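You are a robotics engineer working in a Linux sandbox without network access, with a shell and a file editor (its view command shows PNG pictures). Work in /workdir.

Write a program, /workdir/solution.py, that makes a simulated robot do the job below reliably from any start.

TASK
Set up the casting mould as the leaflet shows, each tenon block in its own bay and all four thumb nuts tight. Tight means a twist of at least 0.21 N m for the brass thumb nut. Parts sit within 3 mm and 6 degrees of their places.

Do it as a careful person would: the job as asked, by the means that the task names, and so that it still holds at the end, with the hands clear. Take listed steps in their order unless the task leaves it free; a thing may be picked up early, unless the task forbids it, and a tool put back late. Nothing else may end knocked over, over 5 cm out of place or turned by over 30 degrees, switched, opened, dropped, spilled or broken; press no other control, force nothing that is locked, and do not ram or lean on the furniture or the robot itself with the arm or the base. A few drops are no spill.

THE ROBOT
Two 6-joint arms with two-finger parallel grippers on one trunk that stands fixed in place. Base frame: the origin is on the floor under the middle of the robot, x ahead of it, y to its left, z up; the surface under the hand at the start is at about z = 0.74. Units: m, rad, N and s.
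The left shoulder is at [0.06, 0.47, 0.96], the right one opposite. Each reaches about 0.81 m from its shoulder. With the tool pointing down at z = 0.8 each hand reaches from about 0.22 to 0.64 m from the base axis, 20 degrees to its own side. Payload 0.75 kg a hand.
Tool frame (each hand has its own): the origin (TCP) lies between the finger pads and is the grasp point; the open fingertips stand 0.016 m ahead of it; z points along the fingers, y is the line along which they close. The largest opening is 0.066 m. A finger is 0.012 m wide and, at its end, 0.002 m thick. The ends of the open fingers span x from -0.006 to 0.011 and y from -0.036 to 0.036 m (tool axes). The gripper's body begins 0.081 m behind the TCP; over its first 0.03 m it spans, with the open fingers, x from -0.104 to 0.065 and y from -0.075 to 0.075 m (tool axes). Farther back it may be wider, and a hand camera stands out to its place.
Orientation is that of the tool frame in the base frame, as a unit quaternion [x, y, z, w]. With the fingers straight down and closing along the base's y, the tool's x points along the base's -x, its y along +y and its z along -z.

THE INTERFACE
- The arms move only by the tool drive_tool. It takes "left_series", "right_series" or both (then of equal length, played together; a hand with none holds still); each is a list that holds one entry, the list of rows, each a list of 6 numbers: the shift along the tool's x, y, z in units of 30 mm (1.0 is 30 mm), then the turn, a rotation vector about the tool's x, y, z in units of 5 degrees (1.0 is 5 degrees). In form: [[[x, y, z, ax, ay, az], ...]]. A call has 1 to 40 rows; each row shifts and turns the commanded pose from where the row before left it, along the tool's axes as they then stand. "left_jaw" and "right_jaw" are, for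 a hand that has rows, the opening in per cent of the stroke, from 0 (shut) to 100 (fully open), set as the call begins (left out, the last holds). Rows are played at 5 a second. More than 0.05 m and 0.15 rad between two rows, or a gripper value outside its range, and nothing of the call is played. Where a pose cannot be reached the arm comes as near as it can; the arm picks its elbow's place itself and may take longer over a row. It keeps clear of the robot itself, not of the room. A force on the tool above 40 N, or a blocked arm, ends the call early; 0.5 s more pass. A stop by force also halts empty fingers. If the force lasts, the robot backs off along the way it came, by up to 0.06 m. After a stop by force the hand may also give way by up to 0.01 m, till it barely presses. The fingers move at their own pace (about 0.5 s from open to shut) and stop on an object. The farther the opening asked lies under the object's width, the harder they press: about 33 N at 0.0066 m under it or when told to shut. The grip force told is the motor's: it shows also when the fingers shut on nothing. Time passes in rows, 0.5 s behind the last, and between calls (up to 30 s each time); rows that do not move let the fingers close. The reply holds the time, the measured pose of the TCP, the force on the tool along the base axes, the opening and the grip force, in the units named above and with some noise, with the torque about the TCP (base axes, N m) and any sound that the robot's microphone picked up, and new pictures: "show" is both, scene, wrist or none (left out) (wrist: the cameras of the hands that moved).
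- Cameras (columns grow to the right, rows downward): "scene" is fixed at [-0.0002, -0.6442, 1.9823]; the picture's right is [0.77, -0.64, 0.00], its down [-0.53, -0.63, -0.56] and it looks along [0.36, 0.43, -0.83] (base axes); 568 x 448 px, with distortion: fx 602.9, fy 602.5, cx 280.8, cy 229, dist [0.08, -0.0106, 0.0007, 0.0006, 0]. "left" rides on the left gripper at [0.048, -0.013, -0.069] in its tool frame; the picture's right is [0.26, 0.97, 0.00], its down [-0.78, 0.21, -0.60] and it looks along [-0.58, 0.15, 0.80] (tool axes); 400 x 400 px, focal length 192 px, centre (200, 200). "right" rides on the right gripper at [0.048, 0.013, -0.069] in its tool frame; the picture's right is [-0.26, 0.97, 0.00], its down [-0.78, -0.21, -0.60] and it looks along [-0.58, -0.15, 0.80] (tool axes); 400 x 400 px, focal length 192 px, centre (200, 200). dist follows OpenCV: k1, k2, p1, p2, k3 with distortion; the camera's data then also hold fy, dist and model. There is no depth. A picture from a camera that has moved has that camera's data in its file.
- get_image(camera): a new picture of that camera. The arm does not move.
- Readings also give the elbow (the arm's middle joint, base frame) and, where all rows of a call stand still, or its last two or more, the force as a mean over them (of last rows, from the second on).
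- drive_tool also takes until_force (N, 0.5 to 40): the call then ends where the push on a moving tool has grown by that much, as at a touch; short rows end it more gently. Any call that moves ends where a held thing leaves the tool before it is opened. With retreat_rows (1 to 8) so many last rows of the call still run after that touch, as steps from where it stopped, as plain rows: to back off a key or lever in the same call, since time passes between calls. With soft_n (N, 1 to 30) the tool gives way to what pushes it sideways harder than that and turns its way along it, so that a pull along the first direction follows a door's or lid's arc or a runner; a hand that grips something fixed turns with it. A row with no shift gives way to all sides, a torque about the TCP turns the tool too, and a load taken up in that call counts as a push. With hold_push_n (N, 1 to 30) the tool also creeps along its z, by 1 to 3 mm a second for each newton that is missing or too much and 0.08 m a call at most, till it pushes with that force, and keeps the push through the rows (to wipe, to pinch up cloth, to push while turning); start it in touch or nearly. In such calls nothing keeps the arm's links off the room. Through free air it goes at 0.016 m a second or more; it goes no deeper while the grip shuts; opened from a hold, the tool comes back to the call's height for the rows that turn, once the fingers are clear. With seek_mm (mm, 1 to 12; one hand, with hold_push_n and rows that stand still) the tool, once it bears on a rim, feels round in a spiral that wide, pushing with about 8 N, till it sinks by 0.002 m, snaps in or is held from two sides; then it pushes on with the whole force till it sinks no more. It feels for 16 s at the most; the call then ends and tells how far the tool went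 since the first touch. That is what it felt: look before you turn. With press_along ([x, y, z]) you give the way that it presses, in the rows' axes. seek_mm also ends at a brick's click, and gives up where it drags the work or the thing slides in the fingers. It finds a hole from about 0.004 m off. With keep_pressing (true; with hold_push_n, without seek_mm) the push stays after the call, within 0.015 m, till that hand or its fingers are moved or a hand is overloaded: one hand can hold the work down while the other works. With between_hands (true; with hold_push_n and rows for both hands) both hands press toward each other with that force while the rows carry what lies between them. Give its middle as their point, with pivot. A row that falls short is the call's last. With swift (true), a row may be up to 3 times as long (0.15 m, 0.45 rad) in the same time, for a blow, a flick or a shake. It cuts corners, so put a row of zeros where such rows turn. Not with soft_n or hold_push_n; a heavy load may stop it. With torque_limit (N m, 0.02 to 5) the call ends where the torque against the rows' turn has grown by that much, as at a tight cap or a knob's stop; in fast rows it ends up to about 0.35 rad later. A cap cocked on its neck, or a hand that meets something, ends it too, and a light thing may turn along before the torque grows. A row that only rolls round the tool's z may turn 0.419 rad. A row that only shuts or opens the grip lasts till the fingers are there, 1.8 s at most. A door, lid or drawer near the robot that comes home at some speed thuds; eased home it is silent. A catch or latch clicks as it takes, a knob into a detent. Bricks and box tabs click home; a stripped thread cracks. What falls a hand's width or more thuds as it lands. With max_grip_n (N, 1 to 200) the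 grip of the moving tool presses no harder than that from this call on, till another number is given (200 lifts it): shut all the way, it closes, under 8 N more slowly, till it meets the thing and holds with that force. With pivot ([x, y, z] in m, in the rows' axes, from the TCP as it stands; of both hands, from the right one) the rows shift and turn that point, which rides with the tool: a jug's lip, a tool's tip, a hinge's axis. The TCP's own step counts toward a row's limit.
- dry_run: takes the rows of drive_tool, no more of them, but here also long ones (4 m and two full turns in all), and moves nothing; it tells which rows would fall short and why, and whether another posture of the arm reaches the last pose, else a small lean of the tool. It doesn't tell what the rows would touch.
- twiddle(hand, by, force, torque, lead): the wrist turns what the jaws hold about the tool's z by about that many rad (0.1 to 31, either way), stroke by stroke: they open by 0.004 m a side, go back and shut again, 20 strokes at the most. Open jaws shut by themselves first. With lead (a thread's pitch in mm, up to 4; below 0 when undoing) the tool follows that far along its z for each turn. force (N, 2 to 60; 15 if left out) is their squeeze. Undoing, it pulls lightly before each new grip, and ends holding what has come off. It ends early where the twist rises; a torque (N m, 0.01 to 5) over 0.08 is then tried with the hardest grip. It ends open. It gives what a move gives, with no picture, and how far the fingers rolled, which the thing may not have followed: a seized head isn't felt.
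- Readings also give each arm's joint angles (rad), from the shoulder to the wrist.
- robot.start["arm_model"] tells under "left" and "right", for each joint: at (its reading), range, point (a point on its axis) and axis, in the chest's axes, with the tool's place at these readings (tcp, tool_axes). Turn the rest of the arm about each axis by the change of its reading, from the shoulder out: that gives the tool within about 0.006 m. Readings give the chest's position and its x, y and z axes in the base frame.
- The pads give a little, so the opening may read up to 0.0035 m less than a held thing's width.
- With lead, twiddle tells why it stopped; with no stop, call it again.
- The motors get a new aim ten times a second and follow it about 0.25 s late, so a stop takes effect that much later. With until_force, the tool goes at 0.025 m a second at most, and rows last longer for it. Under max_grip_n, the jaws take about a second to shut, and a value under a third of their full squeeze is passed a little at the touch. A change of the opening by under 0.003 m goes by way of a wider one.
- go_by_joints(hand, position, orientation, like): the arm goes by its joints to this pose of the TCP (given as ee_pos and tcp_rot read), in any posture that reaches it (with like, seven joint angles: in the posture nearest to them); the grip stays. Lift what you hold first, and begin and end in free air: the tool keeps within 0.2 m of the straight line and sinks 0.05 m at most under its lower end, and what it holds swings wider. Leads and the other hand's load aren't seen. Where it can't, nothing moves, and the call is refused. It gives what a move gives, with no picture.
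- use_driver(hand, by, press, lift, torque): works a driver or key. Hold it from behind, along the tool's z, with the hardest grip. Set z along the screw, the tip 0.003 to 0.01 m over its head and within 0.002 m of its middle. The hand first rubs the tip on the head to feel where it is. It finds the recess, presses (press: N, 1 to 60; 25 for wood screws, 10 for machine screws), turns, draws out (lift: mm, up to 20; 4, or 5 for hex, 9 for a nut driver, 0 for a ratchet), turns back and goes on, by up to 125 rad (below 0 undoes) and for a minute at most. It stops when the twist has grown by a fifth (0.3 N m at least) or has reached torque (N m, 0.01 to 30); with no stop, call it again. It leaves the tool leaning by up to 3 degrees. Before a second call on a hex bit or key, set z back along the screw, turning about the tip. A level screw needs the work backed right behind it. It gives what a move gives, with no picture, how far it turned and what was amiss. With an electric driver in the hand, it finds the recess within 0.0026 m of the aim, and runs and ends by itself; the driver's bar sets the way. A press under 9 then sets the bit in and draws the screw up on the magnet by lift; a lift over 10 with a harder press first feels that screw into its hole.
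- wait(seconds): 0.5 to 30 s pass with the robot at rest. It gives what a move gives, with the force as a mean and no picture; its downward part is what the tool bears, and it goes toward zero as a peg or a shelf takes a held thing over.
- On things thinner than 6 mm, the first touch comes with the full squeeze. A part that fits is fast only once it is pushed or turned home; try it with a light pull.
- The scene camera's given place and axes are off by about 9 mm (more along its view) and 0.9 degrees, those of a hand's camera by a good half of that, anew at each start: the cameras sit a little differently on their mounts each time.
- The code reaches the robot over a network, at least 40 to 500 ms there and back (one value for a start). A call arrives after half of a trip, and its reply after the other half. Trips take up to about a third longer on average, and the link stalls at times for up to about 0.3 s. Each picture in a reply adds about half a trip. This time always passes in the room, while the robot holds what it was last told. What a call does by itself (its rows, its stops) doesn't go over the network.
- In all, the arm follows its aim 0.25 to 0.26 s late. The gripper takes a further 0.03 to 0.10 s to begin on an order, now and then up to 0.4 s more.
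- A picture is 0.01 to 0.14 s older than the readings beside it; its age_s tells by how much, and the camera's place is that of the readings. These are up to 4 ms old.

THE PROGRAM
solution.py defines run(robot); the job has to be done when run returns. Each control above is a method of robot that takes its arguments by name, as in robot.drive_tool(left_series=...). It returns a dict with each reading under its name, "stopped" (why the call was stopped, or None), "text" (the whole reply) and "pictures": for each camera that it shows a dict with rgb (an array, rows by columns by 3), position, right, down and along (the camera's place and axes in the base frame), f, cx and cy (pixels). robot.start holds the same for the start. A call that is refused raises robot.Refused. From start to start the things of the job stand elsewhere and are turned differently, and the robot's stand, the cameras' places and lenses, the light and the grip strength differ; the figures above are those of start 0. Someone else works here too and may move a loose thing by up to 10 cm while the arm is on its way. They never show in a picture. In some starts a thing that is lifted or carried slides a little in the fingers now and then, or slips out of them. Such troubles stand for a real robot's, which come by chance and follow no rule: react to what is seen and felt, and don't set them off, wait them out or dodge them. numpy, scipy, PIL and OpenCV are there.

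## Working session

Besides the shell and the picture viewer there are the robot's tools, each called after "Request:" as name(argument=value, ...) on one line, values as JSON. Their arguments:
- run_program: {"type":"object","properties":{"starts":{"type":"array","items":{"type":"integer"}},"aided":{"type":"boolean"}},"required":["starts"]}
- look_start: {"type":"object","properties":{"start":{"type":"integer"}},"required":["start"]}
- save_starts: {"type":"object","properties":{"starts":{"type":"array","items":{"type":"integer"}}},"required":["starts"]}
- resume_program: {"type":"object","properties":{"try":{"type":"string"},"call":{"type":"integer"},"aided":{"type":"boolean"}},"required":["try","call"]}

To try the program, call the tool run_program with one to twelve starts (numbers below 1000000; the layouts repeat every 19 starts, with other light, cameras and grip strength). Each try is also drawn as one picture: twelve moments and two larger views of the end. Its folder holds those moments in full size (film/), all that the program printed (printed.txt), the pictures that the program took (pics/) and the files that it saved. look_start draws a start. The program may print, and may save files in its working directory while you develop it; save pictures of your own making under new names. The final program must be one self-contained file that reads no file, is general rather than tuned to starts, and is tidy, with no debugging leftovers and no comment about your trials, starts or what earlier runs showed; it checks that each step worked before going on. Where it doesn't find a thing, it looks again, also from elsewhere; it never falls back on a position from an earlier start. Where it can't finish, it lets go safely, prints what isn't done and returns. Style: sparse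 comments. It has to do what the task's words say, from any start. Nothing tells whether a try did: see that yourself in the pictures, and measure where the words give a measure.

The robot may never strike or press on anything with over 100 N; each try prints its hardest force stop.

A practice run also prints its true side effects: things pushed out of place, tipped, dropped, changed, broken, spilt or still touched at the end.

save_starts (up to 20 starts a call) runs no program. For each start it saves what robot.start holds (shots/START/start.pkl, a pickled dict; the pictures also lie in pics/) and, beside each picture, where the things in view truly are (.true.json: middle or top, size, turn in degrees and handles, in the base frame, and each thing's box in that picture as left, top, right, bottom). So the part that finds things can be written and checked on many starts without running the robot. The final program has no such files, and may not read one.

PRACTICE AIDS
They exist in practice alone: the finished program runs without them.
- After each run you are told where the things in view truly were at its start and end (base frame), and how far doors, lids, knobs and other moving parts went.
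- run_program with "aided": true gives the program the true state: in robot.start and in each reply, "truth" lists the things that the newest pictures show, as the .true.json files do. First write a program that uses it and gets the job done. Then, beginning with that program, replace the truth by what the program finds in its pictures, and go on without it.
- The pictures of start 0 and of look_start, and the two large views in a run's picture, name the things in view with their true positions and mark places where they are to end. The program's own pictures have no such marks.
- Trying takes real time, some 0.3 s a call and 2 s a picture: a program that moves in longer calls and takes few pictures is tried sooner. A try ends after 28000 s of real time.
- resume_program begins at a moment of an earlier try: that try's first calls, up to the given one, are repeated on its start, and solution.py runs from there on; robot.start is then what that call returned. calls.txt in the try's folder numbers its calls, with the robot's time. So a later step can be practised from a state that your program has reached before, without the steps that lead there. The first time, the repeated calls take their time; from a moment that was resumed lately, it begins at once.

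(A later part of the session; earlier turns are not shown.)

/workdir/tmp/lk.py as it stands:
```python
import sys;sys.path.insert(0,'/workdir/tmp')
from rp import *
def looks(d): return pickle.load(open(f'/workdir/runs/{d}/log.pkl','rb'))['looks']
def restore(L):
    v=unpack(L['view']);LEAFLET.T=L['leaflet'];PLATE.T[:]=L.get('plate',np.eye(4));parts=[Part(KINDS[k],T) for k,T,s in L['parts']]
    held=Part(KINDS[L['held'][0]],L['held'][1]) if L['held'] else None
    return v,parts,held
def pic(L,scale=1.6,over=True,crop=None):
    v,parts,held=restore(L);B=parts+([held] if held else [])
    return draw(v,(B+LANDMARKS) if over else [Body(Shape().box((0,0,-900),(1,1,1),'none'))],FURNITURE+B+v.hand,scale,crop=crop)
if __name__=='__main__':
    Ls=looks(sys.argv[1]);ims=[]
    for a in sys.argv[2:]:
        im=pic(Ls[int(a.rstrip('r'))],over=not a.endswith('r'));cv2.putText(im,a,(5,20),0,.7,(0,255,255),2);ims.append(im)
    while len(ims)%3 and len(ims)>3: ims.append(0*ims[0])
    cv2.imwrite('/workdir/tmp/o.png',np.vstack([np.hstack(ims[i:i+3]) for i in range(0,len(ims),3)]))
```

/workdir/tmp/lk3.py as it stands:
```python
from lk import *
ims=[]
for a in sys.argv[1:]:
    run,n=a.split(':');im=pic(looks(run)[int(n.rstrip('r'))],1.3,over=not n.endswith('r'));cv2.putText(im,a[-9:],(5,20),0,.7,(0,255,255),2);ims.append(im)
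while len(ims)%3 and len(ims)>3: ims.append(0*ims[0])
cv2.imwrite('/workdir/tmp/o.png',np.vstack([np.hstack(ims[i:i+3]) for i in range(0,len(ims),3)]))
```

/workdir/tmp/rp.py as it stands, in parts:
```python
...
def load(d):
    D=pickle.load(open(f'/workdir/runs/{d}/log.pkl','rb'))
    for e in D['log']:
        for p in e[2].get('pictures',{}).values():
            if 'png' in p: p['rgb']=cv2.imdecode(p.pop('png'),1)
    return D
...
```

```bash
cd /workdir && cat src/e_world.py
```

```text
# ---------------------------------------------------------------- finding things

class Sight(View):
    """A view that also knows how strongly each pixel speaks for or against each hue."""

    def sort_colours(self, scene):
        grid = np.mgrid[4:self.size[0]:8, 4:self.size[1]:8].reshape(2, -1).T
        _, stuff, normal, _ = cast(scene + self.hand, self.T[:3, 3], self.rays(grid))
        log = np.log(self.smooth + 12)
        cast_of = log[grid[:, 1], grid[:, 0]] - LOG_COLOUR[stuff]
        wooden = np.isin(stuff, [MATERIAL['table'], MATERIAL['tray']])
        wood = wooden & (normal[:, 2] > 0.9) & (np.ptp(cast_of, axis=1) < 0.3)
        log -= np.median(cast_of[wood], 0) if wood.sum() > 20 else 0
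        u, v, light = log[..., 0] - log[..., 1], log[..., 2] - log[..., 1], log.max(2) - np.log(112)
        glare = np.where((self.smooth.max(2) > 225) & (light > 0.65), (-10 * v).clip(0, 0.4), -1)
        scores = {'red': (u - 0.50) / 0.12, 'green': np.minimum(-u - 0.03, -v - 0.1) / 0.07,
                  'blue': (cv2.GaussianBlur(v, (0, 0), 0.8) - 0.18) / 0.1, 'gold': np.maximum((-v - 0.62) / 0.12, glare),
                  'pale': np.minimum.reduce([(0.15 - np.abs(u)) / 0.05, (0.21 - np.abs(v)) / 0.06, (light - 0.05) / 0.1])}
        weight = ((light + 0.9) / 0.3).clip(0, 1)
        dark_grey = (np.hypot(u, v) < 0.17) & (light < -0.35)
        self.hues = {hue: (score.clip(-1, 1) * weight * np.where(dark_grey, 0.3, 1)).astype(np.float32)
                     for hue, score in scores.items()}
        # The plies on the blue block's sides blur to grey, which stands out from wood only.
        wooden = cv2.resize(wooden.reshape(-1, len(range(4, self.size[1], 8))).T.astype(np.uint8), self.size) > 0
        beside_blue = cv2.dilate(cv2.erode(self.hues['blue'], np.ones((2, 2))), np.ones((31, 31))) > 0.5
        plies = beside_blue & (cv2.blur(v - u, (3, 3)) > -0.22) & (cv2.blur(light, (3, 3)) < 0.15)
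        self.hues['blue'] = np.where(plies, np.maximum(self.hues['blue'], 0.6 * wooden), self.hues['blue'])
        ply = np.ones([2 * int(1.6 * MM * self.focus[0] / max(self.T[2, 3] - 0.05, 0.07)) + 1] * 2)
        for block in BLOCKS:
            self.hues[block.hue] = cv2.morphologyEx(self.hues[block.hue], cv2.MORPH_CLOSE, ply)

    def render(self, scene):
        """Depth and owner of every pixel, at half resolution."""
        shape = (self.size[1] // 2, self.size[0] // 2)
        grid = np.indices(shape)[::-1].reshape(2, -1).T * 2 + 0.5
        depth, _, _, owner = cast(scene + self.hand, self.T[:3, 3], self.rays(grid))
        return depth.reshape(shape), owner.reshape(shape)

    def overlap(self, kind, poses, evidence, depth):
        """For each pose of a part: the evidence summed over its outline, and its visible area in pixels."""
        R, p = poses[:, :3, :3].transpose(0, 2, 1), poses[:, None, :3, 3] - self.T[:3, 3]
        points = kind.skin @ R + p
        facing = -np.einsum('nki,nki->nk', kind.normals @ R, points)
        z = np.maximum(points @ self.T[:3, 2], 1e-3)
        pixel = np.rint(self.project(points + self.T[:3, 3])).astype(int)
        x, y = pixel[..., 0].clip(0, self.size[0] - 1), pixel[..., 1].clip(0, self.size[1] - 1)
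        seen = (x == pixel[..., 0]) & (y == pixel[..., 1]) & (depth[y // 2, x // 2] > z - 5 * MM)
        area = kind.areas * facing.clip(0) * self.focus[0] ** 2 / z ** 3 * seen
        return (area * evidence[y, x]).sum(1), area.sum(1)


def climb(merit, mean, sigma, count=250, rounds=6):
    """Maximise by sampling ever more closely about the best samples. Gives the best one and its merit."""
    best = np.array([mean], float)
    for k in range(rounds):
        parents = best[RANDOM.integers(len(best), size=count)]
        swarm = np.vstack([best, parents + RANDOM.standard_normal(parents.shape) * sigma * 0.55 ** k])
        merits = merit(swarm)
        best = swarm[np.argsort(-merits)[:12]]
    return best[0], merits.max()


def poses_of(positions, R):
    T = np.tile(np.eye(4), (len(positions), 1, 1))
    T[:, :3, 3], T[:, :3, :3] = positions, R
    return T


def turns_by(vectors):
    return Rotation.from_rotvec(vectors).as_matrix()


class Ground:
    """Heights of whatever a thing could rest on, round a point."""

    def __init__(self, scene, centre):
        self.corner = centre[:2] - 0.15
        xy = self.corner + np.indices((101, 101)).reshape(2, -1).T * 3 * MM
        eye = np.array([*centre[:2], 20.0])
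        rays = np.column_stack([xy, np.zeros(len(xy))]) - eye
        depth = cast([body for body in scene if body not in STUD_BODIES + [CLIPS]], eye, rays)[0]
        self.heights = np.where(np.isfinite(depth), eye[2] * (1 - depth), TABLE_Z).reshape(101, 101)

    def __call__(self, points):
        cell = np.rint((points[..., :2] - self.corner) / (3 * MM)).astype(int).clip(0, 100)
        return self.heights[cell[..., 0], cell[..., 1]]


def overlaps(kind, poses, seen):
    return sum(np.array(view.overlap(kind, poses, evidence, depth)) for view, evidence, depth in seen)


def best_resting(kind, R, near, ground, seen):
    """Where a part that lies in the attitude R covers the most evidence."""
    def poses(x):
        return poses_of(np.column_stack([x[:, :2], ground(x) + kind.depth(R)]), turns_by(x[:, 2:] * UP) @ R)

    sigma = np.array([*[0.004 + 0.2 * kind.half.max()] * 2, 1.8 if kind.is_round or kind is END_WALL else 1.0])
    x, _ = climb(lambda x: overlaps(kind, poses(x), seen)[0], (*near[:2], 0), sigma, *((70, 5) if kind.is_round else (150, 7)))
    return poses(x[None])[0]


def best_leaning(kind, start, slant, ground, seen):
    """The pose near a first guess, at any tilt, in which a part touches the ground and covers the most evidence."""
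    def poses(x):
        return poses_of(start[:3, 3] + x[:, :3], turns_by(x[:, 3:]) @ start[:3, :3])

    def merit(x):
        T = poses(x)
        rim = kind.rim @ T[:, :3, :3].transpose(0, 2, 1) + T[:, None, :3, 3]
        afloat = np.abs((rim[..., 2] - ground(rim)).min(1))
        score, area = overlaps(kind, T, seen)
        return score / (area.mean() + 1) - 0.015 * (afloat / MM - 1.5).clip(0)

    return poses(climb(merit, np.zeros(6), np.r_[[3 * MM] * 3, [1.5 * slant] * 3], 120, 6)[0][None])[0]


def lying_flat(kind, T, ground):
    """The nearest pose in which a part rests on level ground."""
    up = T[2, :3]
    if kind.is_round:
        ups = [np.r_[unit(up[:2] + 1e-9) * norm(R[2, :2]), (R @ turn[:3, :3])[2, 2]] for R in kind.rests for turn in kind.turns]
    else:
        ups = [sign * axis for axis in np.eye(3) if axis @ kind.half < 0.05 for sign in (1, -1)]
    axis = T[:3, :3] @ max(ups, key=lambda candidate: candidate @ up)
    R = rot(unit(np.cross(axis, UP)) * np.arccos(min(axis[2], 1))) @ T[:3, :3]
    level = np.percentile(ground(apply(pose(T[:3, 3], R), kind.rim * 0.9)), 95)
    return pose((*T[:2, 3], level + kind.depth(R)), R)


def find_tray(picture):
    """The working frame in the base frame, from a picture that shows the tray and the plate."""
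    view, cell = Sight(picture), 6 * MM
    x, y = np.meshgrid(np.arange(0.0, 1.1, cell), np.arange(-0.8, 0.8, cell), indexing='ij')
    pixels = view.project(np.dstack([x, y, np.full_like(x, TRAY_HEIGHT + 8 * MM)]))
    log = np.log(view.colours(pixels) + 12)
    yellowish = (log[..., 1] - log[..., 2]).clip(-0.1, 0.5)
    light = log[..., 1] - np.median(log[..., 1])
    wood = (yellowish * (light + 0.3).clip(0, 0.8) * view.inside(pixels)).astype(np.float32)
    gx, gy = np.meshgrid(np.arange(-40, 41) * cell, np.arange(-80, 81) * cell, indexing='ij')
    best = (-1, None)
    for yaw in np.arange(-24, 25, 3) * DEG:
        local = np.dstack([gx, gy, 0 * gx]) @ rot_z(yaw)
        on_tray, on_plate = (((local > body.shape.low) & (local < body.shape.high))[..., :2].all(2) for body in (TRAY, PLATE))
        match = cv2.matchTemplate(wood, (on_tray & ~on_plate).astype(np.float32), cv2.TM_CCOEFF_NORMED)
        i, j = np.unravel_index(match.argmax(), match.shape)
        if match[i, j] > best[0]:
            best = (match[i, j], pose((x[i + 40, j + 80], y[i + 40, j + 80], TRAY_HEIGHT), rot_z(yaw)))
    told, view.T = view.T, inv(best[1]) @ view.T
    _, fit = locate_camera(view, FURNITURE, spread(10, 0.9))
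    ahead = view.project([[0, 0, 0], [0, 0.1, 0], [0, -0.1, 0]])
    view.T = told
    middle, left, right = view.on_level(ahead, TRAY_HEIGHT)
    return pose(middle, rot_z(np.arctan2(right[0] - left[0], left[1] - right[1]))), fit


class World:
    """What is known of the things on the table."""

    def __init__(self):
        self.parts = []

    def scene(self, *without):
        return [body for body in FURNITURE + self.parts if body not in without]

    def loose(self, kind):
        return [part for part in self.parts if part.kind is kind and part.seat is None]

    def find_leaflet(self, views):
        strip = np.array([(0, y, h) for y in range(-205, 206, 10) for h in (-12, 8, 20, 40)]) * MM @ LEAFLET_LEAN.T
        sign = np.tile([-1, 1, 1, 1], len(strip) // 4)
        seen = [(view, view.render(self.scene(LEAFLET, TABLE))[0]) for view in views]

        def merit(x):
            points = strip @ turns_by(x[:, 2:] * UP).transpose(0, 2, 1) + (x * [1, 1, 0] - 7 * MM * UP)[:, None]
            total = 0
            for view, depth in seen:
                pixel = view.project(points)
                u, v = np.rint(pixel).astype(int).clip(0, view.size - 1).transpose(2, 0, 1)
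                total += (view.hues['pale'][v, u] * sign * view.inside(pixel) * np.isinf(depth[v // 2, u // 2])).sum(1)
            return total

        x, _ = climb(merit, (0.2, 0.0, 0.0), np.array([0.015, 0.1, 3 * DEG]), 600, 7)
        LEAFLET.T = pose((*x[:2], -7 * MM), rot_z(x[2]))
        locate_body(LEAFLET, views, self.scene(), spread((5, 8, 1), (0.1, 0.5, 1.2)))

    def coverage(self, part, view):
        """The share of a part's visible outline that has its hue, and that outline's area."""
        hue = view.hues[part.kind.hue]
        points = apply(part.T, part.kind.skin)
        facing = ((part.kind.normals @ part.T[:3, :3].T) * (view.T[:3, 3] - points)).sum(1)
        z = (points - view.T[:3, 3]) @ view.T[:3, 2]
        pixel = view.project(points)
        seen = (facing > 0) & view.inside(pixel, 1) & (z > 0.02)
        if seen.any():
            seen[seen] = cast(self.scene(part) + view.hand, view.T[:3, 3], points[seen] - view.T[:3, 3])[0] > 0.99
        if not seen.any():
            return 0.0, 0.0
        area = (part.kind.areas * facing * view.focus[0] ** 2 / z ** 3)[seen]
        x, y = np.rint(pixel[seen]).astype(int).T
        return np.average(hue[y, x] > 0, weights=area * (0.1 + np.abs(hue[y, x]))), area.sum()

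    def coverage_in(self, part, views):
        share, area = np.array([self.coverage(part, view) for view in views]).T
        return share @ area / max(area.sum(), 1)

    def missing(self):
        return [kind for kind in KINDS if sum(part.kind is kind for part in self.parts) < kind.count]

    def check_racks(self, views):
        for kind, T in RACKED:
            self.parts.append(Part(kind, T.copy()))
        for part in self.parts[::-1]:
            part.fit, part.racked = locate_body(part, views, self.scene(), spread((1, 2, 0.2), (0.3, 0.3, 0.7)))[1], True
            if part.fit < 0.22 or self.coverage_in(part, views) < 0.4:
                self.parts.remove(part)

    def absorb(self, view, *spared):
        """Forget the parts that a view shows to be gone, and add those that it shows anew."""
        for part in [part for part in self.parts if part.seat is None and part not in spared]:
            share, area = self.coverage(part, view)
            distance = norm(part.T[:3, 3] - view.T[:3, 3])
            if area > max(2 * part.kind.quarter * (view.focus[0] / distance) ** 2, 60) and distance < 0.45:
                if share < 0.2:
                    self.parts.remove(part)
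                elif len(part.views) == 1:
                    self.refit(part, part.views + [view])
        self.discover(view, [kind for kind in KINDS if sum(part.kind is kind and (part.racked or bool(part.seat)) for part in self.parts) < kind.count])

    def discover(self, view, kinds):
        scene = self.scene()
        depth, owner = view.render(scene)
        hit = view.T[:3, 3] + view.rays(np.indices(depth.shape)[::-1].reshape(2, -1).T * 2 + 0.5) * depth.reshape(-1, 1).clip(0, 9)
        near = ((hit > [-0.3, -0.66, -0.02]) & (hit < [0.36, 0.5, 0.2])).all(1).reshape(depth.shape)
        barred = ~near | (owner >= len(scene)) | (owner == scene.index(LEAFLET))
        for hue in ('blue', 'green', 'red', 'pale', 'gold'):
            if hue not in [kind.hue for kind in kinds]:
                continue
            alike = [k for k, body in enumerate(scene) if body in STUD_BODIES
                     or isinstance(body, Part) and (body.kind.hue == hue or hue in ('pale', 'gold'))]
            known = cv2.dilate((barred | np.isin(owner, alike)).astype(np.uint8), np.ones((3, 3))).repeat(2, 0).repeat(2, 1) > 0
            evidence = np.where(known, view.hues[hue].clip(max=0), view.hues[hue])
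            count, labels, stats, centres = cv2.connectedComponentsWithStats(
                cv2.morphologyEx((evidence > 0.1).astype(np.uint8), cv2.MORPH_OPEN, np.ones((2, 2))))
            for k in sorted(range(1, count), key=lambda k: -stats[k, 4])[:10]:
                blob = np.argwhere((labels == k) & (evidence > 0))[:, ::-1]
                for _ in range(3):
                    part = self.explain(view, [kind for kind in kinds if kind.hue == hue], blob, evidence, depth) if len(blob) > 14 else None
                    if part is None:
                        break
                    hull = cv2.convexHull(np.rint(view.project(apply(part.T, part.kind.rim))).clip(-9999, 9999).astype(np.int32))
                    taken = cv2.dilate(cv2.fillConvexPoly(np.zeros(evidence.shape, np.uint8), hull, 1), np.ones((5, 5))) > 0
                    evidence[taken] = evidence[taken].clip(max=0)
                    blob = blob[evidence[blob[:, 1], blob[:, 0]] > 0]

    def explain(self, view, kinds, blob, evidence, depth):
        """Add the resting part that best covers a blob of unexplained pixels, if any does."""
        middle = blob[norm(blob - blob.mean(0), axis=1).argmin()]
        ray, distance = view.rays(middle)[0], depth[middle[1] // 2, middle[0] // 2]
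        foot, scale = view.T[:3, 3] + ray * distance, (view.focus[0] / distance) ** 2
        kinds = [kind for kind in kinds if len(blob) > 0.8 * kind.quarter * scale]
        if not kinds:
            return None
        ground, seen, found = Ground(self.scene(), foot), [(view, cv2.GaussianBlur(evidence, (0, 0), 0.8), depth)], []
        for kind in kinds:
            for R in kind.rests:
                T = best_resting(kind, R, foot + ray * kind.depth(R) / ray[2], ground, seen)
                score, area = overlaps(kind, T[None], seen)[:, 0]
                if score > max(0.3 * area, 10) and area > 1.2 * kind.quarter * scale:
                    found.append((score * (1 if R is kind.rests[0] else 0.85), kind, T))
        if not found:
            return None
        _, kind, T = max(found, key=lambda entry: entry[0])
        part, before = Part(kind, T), self.parts
        rivals = self.crossing(part)
        if any(rival.seat or rival.kind.quarter > kind.quarter for rival in rivals):
            return None
        self.parts = [other for other in before if other not in rivals] + [part]
        if self.refit(part, [view]) < max([0.15] + [0.8 * rival.fit for rival in rivals if rival.kind is kind]):
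            self.parts = before
            return None
        return part

    def crossing(self, part):
        """The other parts that would share a part's space."""
        return [other for other in self.parts if other is not part and any(
            clearance(apply(a.T, a.kind.skin * 0.6), [b]) < 0 for a, b in ((part, other), (other, part)))]

    def review(self, views, parts=None):
        """Fit each loose part to the views that show it best, and drop the doubtful and the surplus ones."""
        for part in parts or [part for part in self.parts if part.seat is None and not part.racked]:
            share, area = np.array([self.coverage(part, view) for view in views]).T
            best = [views[k] for k in np.argsort(-area)[:4] if area[k] > 0.08 * area.max()]
            if not best or self.refit(part, best, thorough=True) < 0.15 or self.coverage_in(part, views) < 0.4:
                self.parts.remove(part)
        self.prune()

    def prune(self):
        for part in sorted(self.parts, key=lambda part: part.fit):
            surplus = sum(other.kind is part.kind for other in self.parts) > part.kind.count
            if part.seat is None and not part.racked and (surplus or self.crossing(part)):
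                self.parts.remove(part)

    def refit(self, part, views, thorough=False):
        """Sharpen a loose part's pose in some views. Gives the support that its edges find."""
        kind, scene, start = part.kind, self.scene(), part.T
        part.views, part.racked = views, False
        ground, slant, results = Ground(self.scene(part), start[:3, 3]), np.clip(0.2 / kind.half.max(), 2, 15), []

        def is_level(T):
            return np.ptp(ground(T[:3, 3] + (kind.rim @ T[:3, :3].T) * np.linspace(0.3, 1, 4)[:, None, None])) < 2 * MM

        def settle(T):
            part.T = lying_flat(kind, T, ground)
            fit = locate_body(part, views, scene, spread((3, 3, 0.3), (0.2, 0.2, slant)))[1]
            results.append((fit, 0.06 * is_level(part.T) + 0.03 * (part.T[2, 2] > 0.9), part.T))
            return fit * is_level(part.T)

        def polish(T):
            part.T = T
            fit = locate_body(part, views, scene, spread(2, slant * 0.4))[1]
            results.append((fit, -0.25 * is_level(part.T), part.T))

        if settle(start) < 0.45 or thorough:
            seen = [(view, *self.evidence_for(part, view)) for view in views]
            rested = [best_resting(kind, R, start[:3, 3], ground, seen) for R in kind.rests]
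            order = np.argsort(-overlaps(kind, np.array(rested), seen)[0])
            for T in rested + [rested[0] @ pose(R=rot_z(np.pi / (1 + (kind in BLOCKS))))] * (kind in BLOCKS + [END_WALL]):
                settle(T)
            if not all(map(is_level, [start, rested[0]])) or max(result[0] for result in results) < 0.3:
                polish(start)
                for T in (start, rested[0], rested[order[0] or order[1]]):
                    polish(best_leaning(kind, T, slant * DEG, ground, seen))
            scores = overlaps(kind, np.array([T for *_, T in results]), seen)[0]
            results = [(fit, bonus + score / max(scores.max(), 1), T) for (fit, bonus, T), score in zip(results, scores)]
        part.fit, _, T = max(results, key=lambda result: result[0] + result[1])
        part.T = kind.upright(T)
        if kind in BLOCKS and abs(T[2, 0]) < 0.7:
            top = max((kind.upright(T @ pose(R=rot_x(a))) for a in (0, np.pi / 2)), key=lambda face: face[2, 2])
            part.T = top @ pose(R=rot_x(np.pi / 2 * (self.stripes(top, part.views) > 0.06)))
        return part.fit

    def confirm(self, part, view):
        """Refit a loose part with a close view. Gives whether it is still about there."""
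        share, area = self.coverage(part, view)
        if area < 150:
            return True
        if share > 0.65:
            if part.racked:
                locate_body(part, [view], self.scene(), spread((1, 1, 0.2), (0.3, 0.3, 0.7)))
            else:
                self.refit(part, [view] + part.views[:2])
        there = share > 0.65 and self.support(part, view) > 0.3 and self.coverage(part, view)[0] > 0.7
        if not there and share > 0.2:
            there = self.refit(part, [view], thorough=True) > 0.2 and self.coverage(part, view)[0] > 0.6
        if not there:
            self.parts.remove(part)
        elif part.kind is NUT and abs(part.T[2, 2]) > 0.97:
            self.check_hub(part, view)
        return there

    def check_hub(self, nut, view):
        """Find which way up a nut lies. Its hub shows only faintly, but with the hub up its disc lies lower."""
        seen, place, fits, poses = nut.T, nut.T[:3, 3], [], []
        for T, play in ((pose(place), 0.3), (pose(place, rot_x(np.pi)), 0.3), (pose(place - 3 * MM * UP), 4)):
            nut.T = T
            fits.append(locate_body(nut, [view], self.scene(), spread((3, 3, play), 0.2))[1])
            poses.append(nut.T)
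        hub_up = fits[1] - fits[0] + 0.03 * (place[2] - nut.T[2, 3]) / MM > 0.05
        nut.T = seen if hub_up == (seen[2, 2] < 0) else poses[int(hub_up)]

    def support(self, body, view):
        """How well a body's edges lie on those of a picture, from 0 to 1."""
        edges = Edges(view, [body], self.scene(body) + [body] + view.hand, 3.0).search(3)
        fit = (edges.score * np.exp(-0.5 * (edges.offset / edges.slack / 0.8) ** 2)).max(1, initial=0)
        return float(np.average(fit, weights=edges.weight)) if len(fit) else 0.0

    def judge(self, part, views, fits, poses):
        """Merits of some poses of a part, from the support of their edges and the hue within their outlines."""
        score, area = np.zeros((2, len(poses)))
        for view in views:
            evidence, depth = self.evidence_for(part, view)
            for k, T in enumerate(poses):
                shown = view.render([Body(part.shape, T)])[0] < depth
                score[k], area[k] = score[k] + evidence[::2, ::2][shown].sum(), area[k] + shown.sum()
        return fits + score / max(area.mean(), 30) * (0.1 if part.kind.hue in ('pale', 'gold') else 0.5)

    def is_seated(self, part, seat, views):
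        """Whether a part is in a seat, as it is unless the views show it elsewhere or not at all."""
        kind, believed, slant = part.kind, part.T, np.clip(0.1 / part.kind.half.max(), 1, 5)
        part.T = seat.T.copy()
        if sum(self.coverage(part, view)[1] for view in views) < 120:
            return True
        found = []
        for T, cov in ((seat.T, spread((0.7, 0.7, 0.2), 0.3 * slant)), (believed, spread(3, 2 * slant))):
            part.T = T.copy()
            found.append((locate_body(part, views, self.scene(), cov)[1], part.T))
        part.T = found[0][1]
        shown = self.coverage_in(part, views) > 0.45
        if not shown or found[0][0] < 0.25:
            part.T = believed
            found.append((self.refit(part, views, thorough=True), part.T))
        merits = self.judge(part, views, *zip(*found))
        merits[0] += 0.08 if shown else -1
        part.fit, part.T = found[merits.argmax()]
        limit = (5 if kind is NUT else 3) * MM
        return shown and norm(apply(kind.nearest(part.T, seat.T), kind.rim) - apply(seat.T, kind.rim), axis=1).max() < limit

    def evidence_for(self, part, view):
        """A view's evidence for a part, less what other parts account for, and the depth of what may hide it."""
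        scene = self.scene(part, TABLE)
        depth, owner = view.render(scene)
        hue = view.hues[part.kind.hue]
        alike = [k for k, body in enumerate(scene) if body is LEAFLET or body in self.parts and body.kind.hue == part.kind.hue]
        known = np.isin(owner, alike).repeat(2, 0).repeat(2, 1)
        return cv2.GaussianBlur(np.where(known, hue.clip(max=0), hue), (0, 0), 0.8), depth

    @staticmethod
    def stripes(T, views):
        """Contrast of the plies across a block's upper face. They show on its sides, not on its top."""
        grid = np.dstack([*np.meshgrid(np.linspace(-15, 15, 9), np.linspace(-11, 11, 33), indexing='ij'), np.full((9, 33), 16)])
        points, found = apply(T, grid * MM), [0.0]
        for view in views:
            to_face, pixels = points.reshape(-1, 3) - view.T[:3, 3], view.project(points)
            if view.inside(pixels).all() and norm(pixels[4, 0] - pixels[4, -1]) > 12:
                if (cast(view.hand, view.T[:3, 3], to_face)[0] > 1).all():
                    profile = np.median(np.log(view.colours(pixels) + 12).mean(2), 0)
                    ticks = np.arange(len(profile))
                    found.append((profile - np.polyval(np.polyfit(ticks, profile, 4), ticks)).std())
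        return np.median(found[1:] or found)
```

```bash
cd /workdir/tmp && export OPENBLAS_NUM_THREADS=1 && python lk3.py 037_start1961:1 037_start1961:4 037_start1961:5 037_start1961:6 037_start1961:7 037_start1961:8
```

```text
(no output)
```

View /workdir/tmp/o.png

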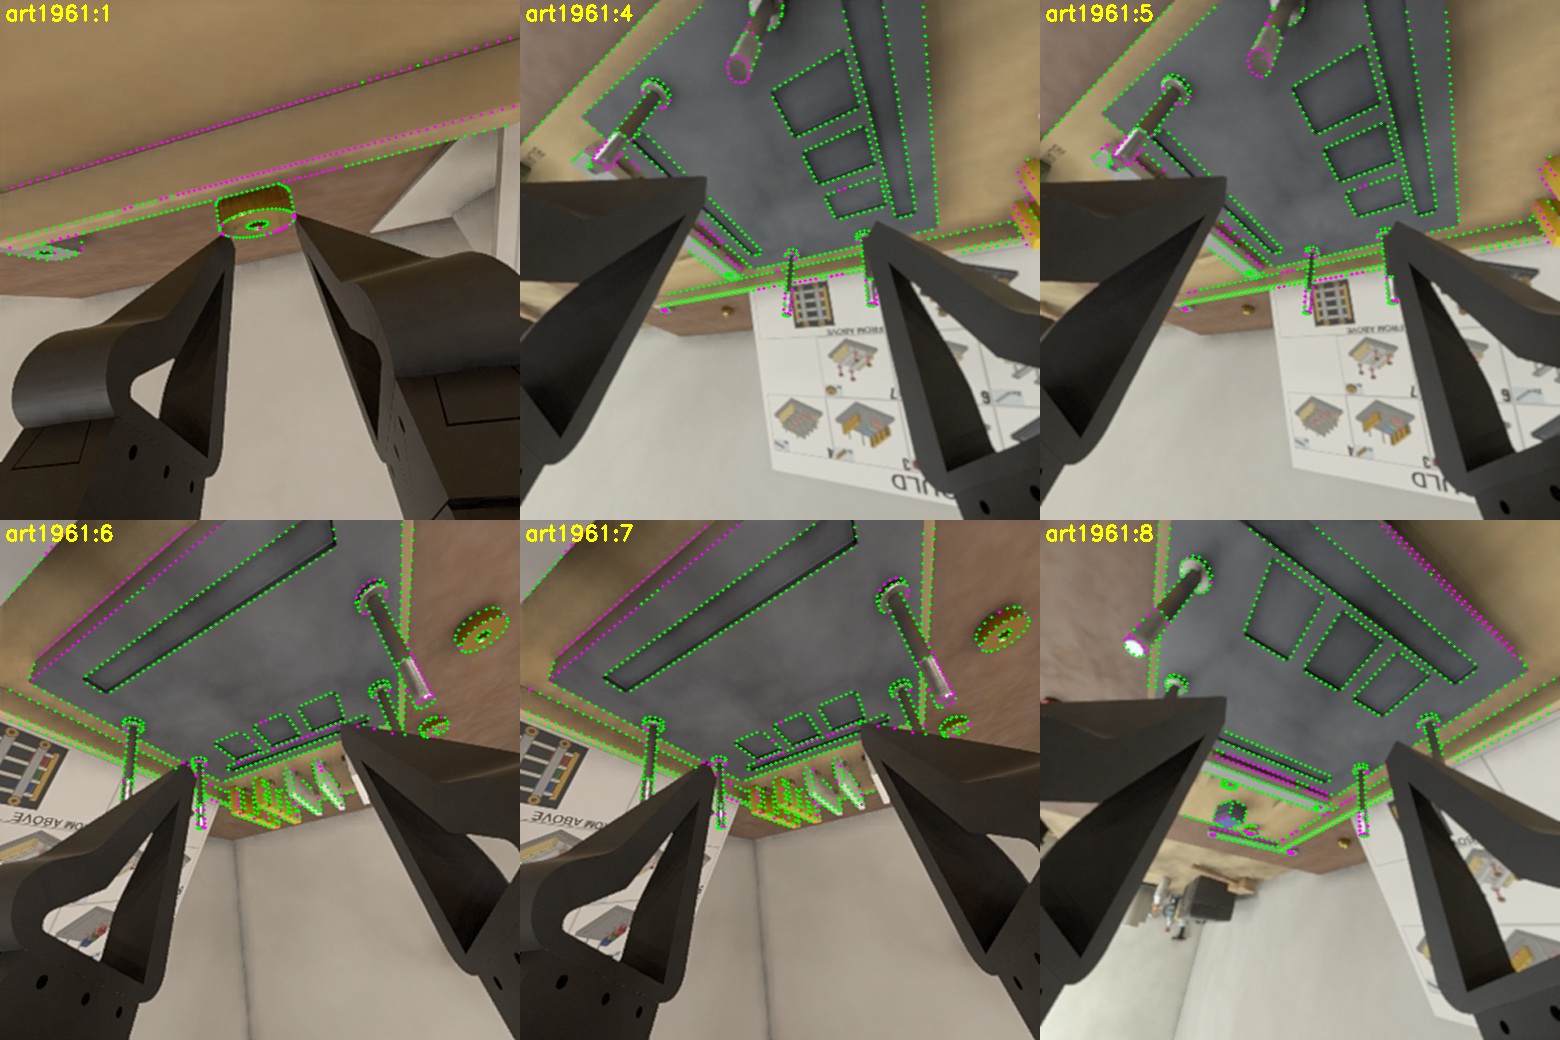

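View /workdir/runs/036_start74/film.png

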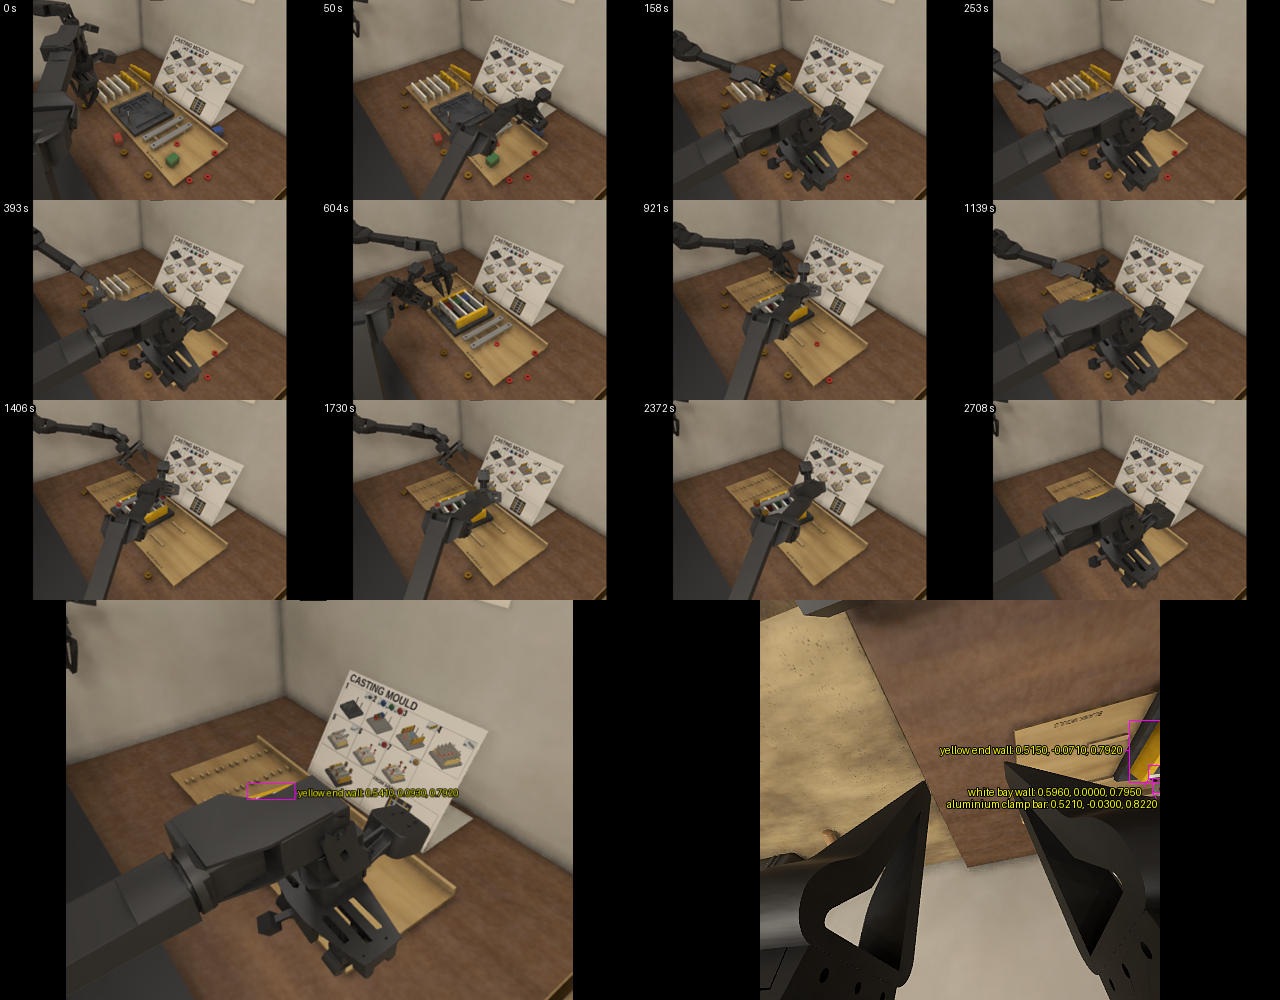

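```bash
cd /workdir && ls runs/036_start74/film; cat tmp/tw2.py
```

```text
00_0s.png
01_50s.png
02_158s.png
03_253s.png
04_393s.png
05_604s.png
06_921s.png
07_1139s.png
08_1406s.png
09_1730s.png
10_2372s.png
11_2708s.png
import pickle,sys,re
import numpy as np
for run in sys.argv[1:]:
    print('=====',run)
    L=pickle.load(open(f'/workdir/runs/{run}/log.pkl','rb'))['log'];cur=None
    def state(n,seat):
        T=L[n-1][2].get('truth') or []
        bars=[t for t in T if 'bar' in t['name']];ends=[t for t in T if 'end wall' in t['name'] or 'bay wall' in t['name']]
        if not bars: return None
        ya=np.mean([(t['yaw']+180)%180-90 for t in bars]);c=np.mean([t['centre'] for t in bars],0)
        a=np.radians(ya);R=np.array([[np.cos(a),-np.sin(a)],[np.sin(a),np.cos(a)]])
        nuts=[t for t in T if 'nut' in t['name']]
        if len(bars)==2: p=c[:2]+R@np.array(seat)/1e3
        else: p=c[:2]+R@np.array([seat[0],0])/1e3
        nuts=[t for t in nuts if np.linalg.norm(np.array(t['centre'][:2])-p)<.02]
        return ya,(nuts[0]['yaw']-ya if nuts else np.nan),(np.array(nuts[0]['centre']) if nuts else p)
    def out():
        if not cur or not cur['T']: return
        S=cur['S'];d=lambda a,b:(a-b+180)%360-180
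        print(cur['n'],'g%.0f'%np.median(cur['g']),'idle',cur['I'],' '.join('%.0f(%s/%s)'%(100*(t-np.mean(cur['I'])),*(('%.0f'%d(a[1],b[1])).replace('nan','?') if a and b else '?','%.0f'%(a[0]-b[0]) if a and b else '?')) for t,a,b in zip(cur['T'],S,S[1:]+[None])))
    for l in open(f'/workdir/runs/{run}/trace.txt'):
        n=int(l.split()[0]) if l[0].isdigit() else 0
        if 'SNAP' in l:
            out();cur=dict(n=re.search(r'\((.*)\)',l)[1],T=[],I=[],S=[],g=[]) if 'tighten' in l else None
            if cur: seat=eval(cur['n'])
        elif cur is None: continue
        elif ' NUT ' in l and 'arc' in l: cur['n']+=l.strip().split('NUT')[1]
        elif '  gap' in l and cur['I']: cur['S'].append(state(n,seat))
        elif '  turn' in l:
            m=re.search(r'turn \d+ (\d+) tw(\S+) .* w(\S+) g(\d+)',l)
            if m[1]=='0': cur['T'].append(float(m[2]));cur['g'].append(float(m[4]))
            else: cur['I'].append(float(m[2]))
    out()
```

```bash
cd /workdir && ls start0/pics shots | head -20; python - <<'E'
import pickle,json,glob
f=sorted(glob.glob('/workdir/shots/*/pics/*scene*.true.json'))[0]
d=json.load(open(f));print(f,type(d));print(json.dumps(d)[:900])
L=pickle.load(open('/workdir/runs/036_start74/log.pkl','rb'))['log']
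names=set();keys=set()
for l in L:
    for t in l[2].get('truth') or []: names.add(t['name']);keys|=set(t)
print(names,keys)
E
for r in runs/036_start*; do echo $r $(grep -o "pl \[[^]]*\]" $r/trace.txt | tail -1) "| before nuts:" $(grep -B3 -m1 "SNAP thumb" $r/trace.txt | grep -o "pl \[[^]]*\]" | tail -1) "| before tighten:" $(grep -B6 -m1 "SNAP tighten" $r/trace.txt | grep -o "pl \[[^]]*\]" | tail -1); done
```

```text
shots:
0
1
10
11
12
13
14
15
16
17
18
2
3
4
5
6
7
8
9
/workdir/shots/0/pics/000_scene.true.json <class 'dict'>
{"time_s": 0.0, "things": [{"name": "red tenon block", "centre": [0.364, -0.402, 0.756], "size": [0.045, 0.032, 0.032], "yaw": -94.0, "tilt": 0, "foot_top_z": [0.74, 0.772], "box": [327, 382, 353, 413]}, {"name": "green tenon block", "centre": [0.306, -0.285, 0.756], "size": [0.045, 0.032, 0.032], "yaw": -5.0, "tilt": 0, "foot_top_z": [0.74, 0.772], "box": [269, 358, 295, 387]}, {"name": "blue tenon block", "centre": [0.551, -0.379, 0.762], "size": [0.045, 0.032, 0.032], "yaw": -38.0, "tilt": 17, "foot_top_z": [0.74, 0.785], "box": [382, 326, 407, 344]}, {"name": "yellow end wall", "centre": [0.691, 0.346, 0.763], "size": [0.166, 0.016, 0.046], "yaw": -97.0, "tilt": 0, "foot_top_z": [0.74, 0.786], "box": [224, 96, 260, 145]}, {"name": "yellow end wall", "centre": [0.628, 0.277, 0.775], "size": [0.166, 0.016, 0.046], "yaw": -90.0, "tilt": 0, "foot_top_z": [0.752, 0.798], "box": [218, 118,
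{'blue tenon block', 'green tenon block', 'brass thumb nut', 'black mould base', 'yellow end wall', 'mould leaflet', 'mould parts board', 'aluminium clamp bar', 'thick red washer', 'white bay wall', 'red tenon block'} {'name', 'size', 'yaw', 'foot_top_z', 'tilt', 'centre'}
runs/036_start57 pl [-3.4, 0.4, -2.4] | before nuts: pl [-0.3, -0.1, -0.0] | before tighten: pl [-1.3, -0.1, -0.5]
runs/036_start59 pl [-1.1, 6.9, -2.7] | before nuts: pl [0.3, 0.3, 0.1] | before tighten: pl [1.7, 0.8, -0.2]
runs/036_start61 pl [-4.5, -0.9, -2.4] | before nuts: pl [-0.9, -0.2, -0.3] | before tighten: pl [-2.5, -0.4, -0.9]
runs/036_start62 pl [0.1, 6.6, -0.6] | before nuts: pl [0.6, 0.6, 0.1] | before tighten: pl [2.2, 1.1, 0.2]
runs/036_start64 pl [-7.7, -1.1, -2.9] | before nuts: pl [1.4, 0.1, 0.1] | before tighten: pl [-4.2, -0.7, -1.2]
runs/036_start66 pl [-1.4, -3.2, -2.0] | before nuts: pl [-0.1, 0.0, -0.0] | before tighten: pl [-0.2, -1.2, -1.4]
runs/036_start68 pl [-10.9, 1.3, -5.6] | before nuts: pl [2.1, -0.1, -1.1] | before tighten: pl [-5.3, 1.9, -3.0]
runs/036_start70 pl [-3.2, 13.2, -0.8] | before nuts: pl [-0.6, 0.1, 0.3] | before tighten: pl [-0.4, 2.4, 1.2]
runs/036_start71 pl [-1.5, -5.2, -0.5] | before nuts: pl [-0.0, 0.1, -0.2] | before tighten: pl [1.0, -3.9, 0.4]
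runs/036_start72 pl [-2.0, 1.5, -0.1] | before nuts: pl [0.3, -0.4, 0.3] | before tighten:
runs/036_start73 pl [-2.7, -2.3, -0.8] | before nuts: pl [0.1, -0.2, 0.2] | before tighten: pl [-0.6, -2.2, -0.1]
runs/036_start74 pl [-17.4, -10.4, -8.7] | before nuts: pl [-0.3, -0.6, -0.5] | before tighten: pl [-9.8, -8.0, -5.6]
```

View /workdir/start0/pics/000_scene.png

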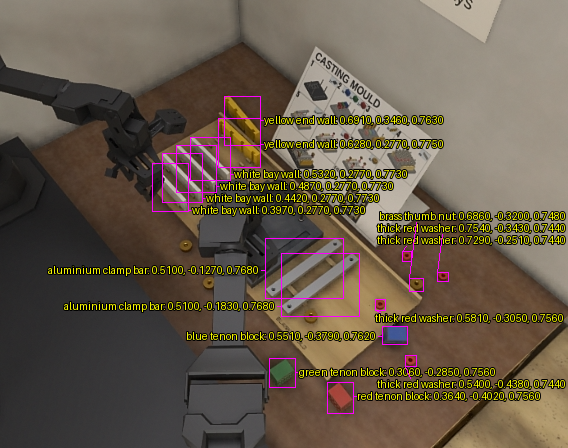

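```bash
cd /workdir/tmp && export OPENBLAS_NUM_THREADS=1 && python tw2.py 036_start57 036_start59 036_start61 036_start68 036_start70 036_start73 036_start74 2>&1 | cut -c1-330
```

```text
===== 036_start57
96, 42 L /44 arc90 g31 idle [0.06, -0.01] 2(?/0) -4(?/0) -2(?/0) 1(?/0) 28(?/-0) 30(?/0) 27(?/0) 26(?/0) 26(?/0) 22(?/0) 24(?/0) 24(?/0) 15(?/0) 15(?/0)
96, -42 R /48 arc75 g31 idle [0.02, 0.0] 5(38/0) 3(37/0) -1(36/0) 2(38/0) 30(38/0) 5(10/0) 8(0/0) 7(0/0) -12(0/0) 3(1/0) 3(0/0) 0(0/0) 0(0/0)
-96, 42 L /0 arc180 g31 idle [0.03, 0.09] 0(?/0) 3(?/0) 9(?/0) 12(?/0) 13(?/0) 17(?/0) 29(?/0) 20(?/0) 16(?/0) 16(?/0) 17(?/0) 17(?/0) 13(?/0)
-96, -42 R /4 arc180 g31 idle [0.02, -0.01] 6(35/0) 8(36/0) 8(38/0) 14(37/0) 18(33/0) 24(29/0) 28(29/0) 22(14/0)
===== 036_start59
96, 42 L /28 arc135 g33 idle [-0.07, -0.11, -0.06] 7(38/0) 0(37/0) 5(37/0) 4(37/0) 2(38/0) 6(37/0) 13(38/-0) 14(37/0) 52(15/0)
96, -42 L /44 arc105 g33 idle [-0.13, -0.07] 5(?/0) 4(?/0) 7(?/0) 5(?/0) 5(?/0) 7(?/0) 8(?/0) 51(?/0) 51(?/0)
-96, 42 L /0 arc180 g33 idle [-0.06, 0.04, -0.03] 9(?/0) 9(?/0) 7(?/0) 13(?/0) 15(?/0) 21(?/0) 28(?/0) 30(?/0) 37(?/0)
-96, -42 L /0 arc180 g33 idle [0.12, 0.07] 8(?/1) 12(?/0) -2(?/0) 16(?/0) 2(?/0) 8(?/0) 8(?/0) 20(?/0) 20(?/0) 19(?/0) 26(?/0) 38(?/0)
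===== 036_start61
96, 42 L /48 arc75 g25 idle [-0.04, -0.02] 4(?/0) 6(?/0) 8(?/0) 29(?/0) 6(?/0) 13(?/0) 11(?/0) 11(?/0) 5(?/0) 4(?/0) 8(?/0) 10(?/0) 8(?/0) 8(?/0)
96, -42 R /52 arc45 g25 idle [0.19, 0.13] 8(37/0) 4(33/0) 7(34/0) 11(38/0) 4(40/0) 2(37/0) 9(35/0) 9(38/0) 34(38/0) 12(12/0) 12(-0/0)
-96, 42 L /0 arc180 g25 idle [-0.0, -0.03] 10(?/0) 6(?/0) 18(?/0) 15(?/0) 18(?/0) 18(?/0) 22(?/0) 28(?/0) 28(?/0) 36(?/0) 40(?/0)
-96, -42 R /24 arc150 g25 idle [0.01, -0.01] 0(37/0) -3(37/0) 2(38/0) 1(41/0) 5(36/0) 11(37/0) 11(36/0) 18(37/0) 33(34/0) 26(18/0)
===== 036_start68
96, 42 L /48 arc60 g32 idle [0.11, 0.05] -1(?/0) 10(?/0) 2(?/0) 4(?/0) 26(?/0) 47(?/0) 37(?/0)
96, -42 R /48 arc45 g32 idle [-0.02, 0.07, 0.07] 15(38/0) 7(38/0) 7(37/0) 15(31/1) 12(36/0) 13(37/0) 7(39/0) 12(36/0) 44(30/0)
-96, 42 L /0 arc180 g32 idle [0.03, -0.01] 5(?/0) 12(?/0) 16(?/0) 20(?/0) 21(?/0) 24(?/0) 33(?/0) 20(?/0) 16(?/0) 20(?/0) 14(?/0) 17(?/0) 18(?/0) 24(?/0)
-96, -42 R /16 arc150 g32 idle [-0.01, 0.01] 4(?/0) 7(?/0) 3(?/0) 11(?/0) 5(?/0) 12(?/0) 15(?/0) 17(?/0) 17(?/0) 26(?/0) 28(?/0)
===== 036_start70
96, 42 L /36 arc120 g21 idle [-0.07, -0.07] 1(36/0) 6(36/0) 5(39/0) 3(38/0) 5(34/0) 9(32/-0) 29(22/0) 29(2/-0)
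96, -42 L /40 arc75 g21 idle [-0.06, -0.07] 6(?/0) 14(?/0) 10(?/-0) 2(?/0) 4(?/0) 6(?/0) 10(?/0) 1(?/0) 6(?/0) 4(?/0) 8(?/0) 4(?/0) 2(?/0) 11(?/-0)
-96, 42 L /0 arc180 g21 idle [0.08, 0.09] -4(?/0) -6(?/0) -4(?/0) -6(?/0) 1(?/0) 9(?/0) 1(?/0) 2(?/0) 6(?/0) 22(?/0) 15(?/0) 8(?/0) 8(?/0) 20(?/0) 8(?/0) 16(?/0) 12(?/0) 19(?/0)
96, 42 L /32 arc120 g21 idle [-0.06, -0.05] 28(0/0) 24(0/0) 26(0/0) 30(0/0) 26(0/0) 30(0/0)
-96, -42 L /0 arc180 g21 idle [0.01, 0.09] 6(?/0) 5(?/0) 4(?/0) 7(?/0) 9(?/0) 9(?/0) 10(?/0) 21(?/0) 17(?/0) 21(?/0) 18(?/0) 24(?/0) 15(?/0) 20(?/0) 20(?/0) 15(?/0) 22(?/0) 23(?/0) 23(?/0)
96, -42 L /44 arc90 g21 idle [-0.06, -0.04] 8(?/0) 4(?/0) 8(?/0) 9(?/0) 9(?/0) 11(?/0) 12(?/0) 9(?/-0) 11(?/0) 15(?/0) 3(?/0) 8(?/0) 7(?/0) 4(?/0)
===== 036_start73
96, 42 L /40 arc90 g22 idle [-0.05, -0.02] 4(?/0) 6(?/0) 8(?/0) 10(?/0) 18(?/0) 20(?/0) 20(?/0)
96, -42 R /48 arc75 g22 idle [-0.01, -0.01] 5(33/0) 0(37/0) 2(39/0) -1(40/0) -1(34/0) -2(36/0) 3(38/0) 4(19/0) 1(2/0) 0(1/0) -3(2/0) 1(1/0) 11(0/0) 11(1/0)
-96, 42 L /0 arc180 g22 idle [0.04, -0.0] 18(?/0) 17(?/0) 20(?/0) 26(?/0) 30(?/0) 35(?/0)
-96, -42 R /4 arc180 g22 idle [-0.02, -0.04] 5(?/0) 8(?/0) 8(?/0) 11(?/0) 16(?/0) 14(?/0) 13(?/0) 19(?/0) 25(?/0) 30(?/0) 31(?/0)
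===== 036_start74
96, 42 L /52 arc60 g26 idle [0.07, 0.08, 0.06] 7(?/0) 5(?/0) 1(?/0) 4(?/0) 13(?/0) 11(?/0) 6(?/0) 23(?/0) 30(?/0) 27(?/-0) 37(?/0)
96, -42 R /52 arc60 g26 idle [0.09, 0.1] 2(28/0) 5(31/0) 6(32/0) -2(30/0) 4(36/0) 6(39/0) 5(38/0) 6(33/0) 8(30/0) 5(30/0) 4(33/0) 4(32/0) 22(10/0)
-96, 42 L /0 arc180 g26 idle [-0.02, -0.04] 32(35/0) 35(36/0)
96, 42 L /52 arc60 g26 idle [0.08, 0.03] 38(0/0) 24(0/0) 42(0/0)
-96, -42 R /16 arc150 g26 idle [-0.07, -0.04] 4(?/0) 4(?/0) 12(?/0) 5(?/0) 5(?/0) 5(?/0) 5(?/0) 11(?/0) 12(?/0) 26(?/0) 34(?/0) 29(?/0)
96, -42 R /52 arc75 g26 idle [-0.03, -0.06] 36(34/0) 26(23/0) 15(8/0) 18(0/0) 16(1/0) 8(1/0) 6(1/0) 10(1/0)
```

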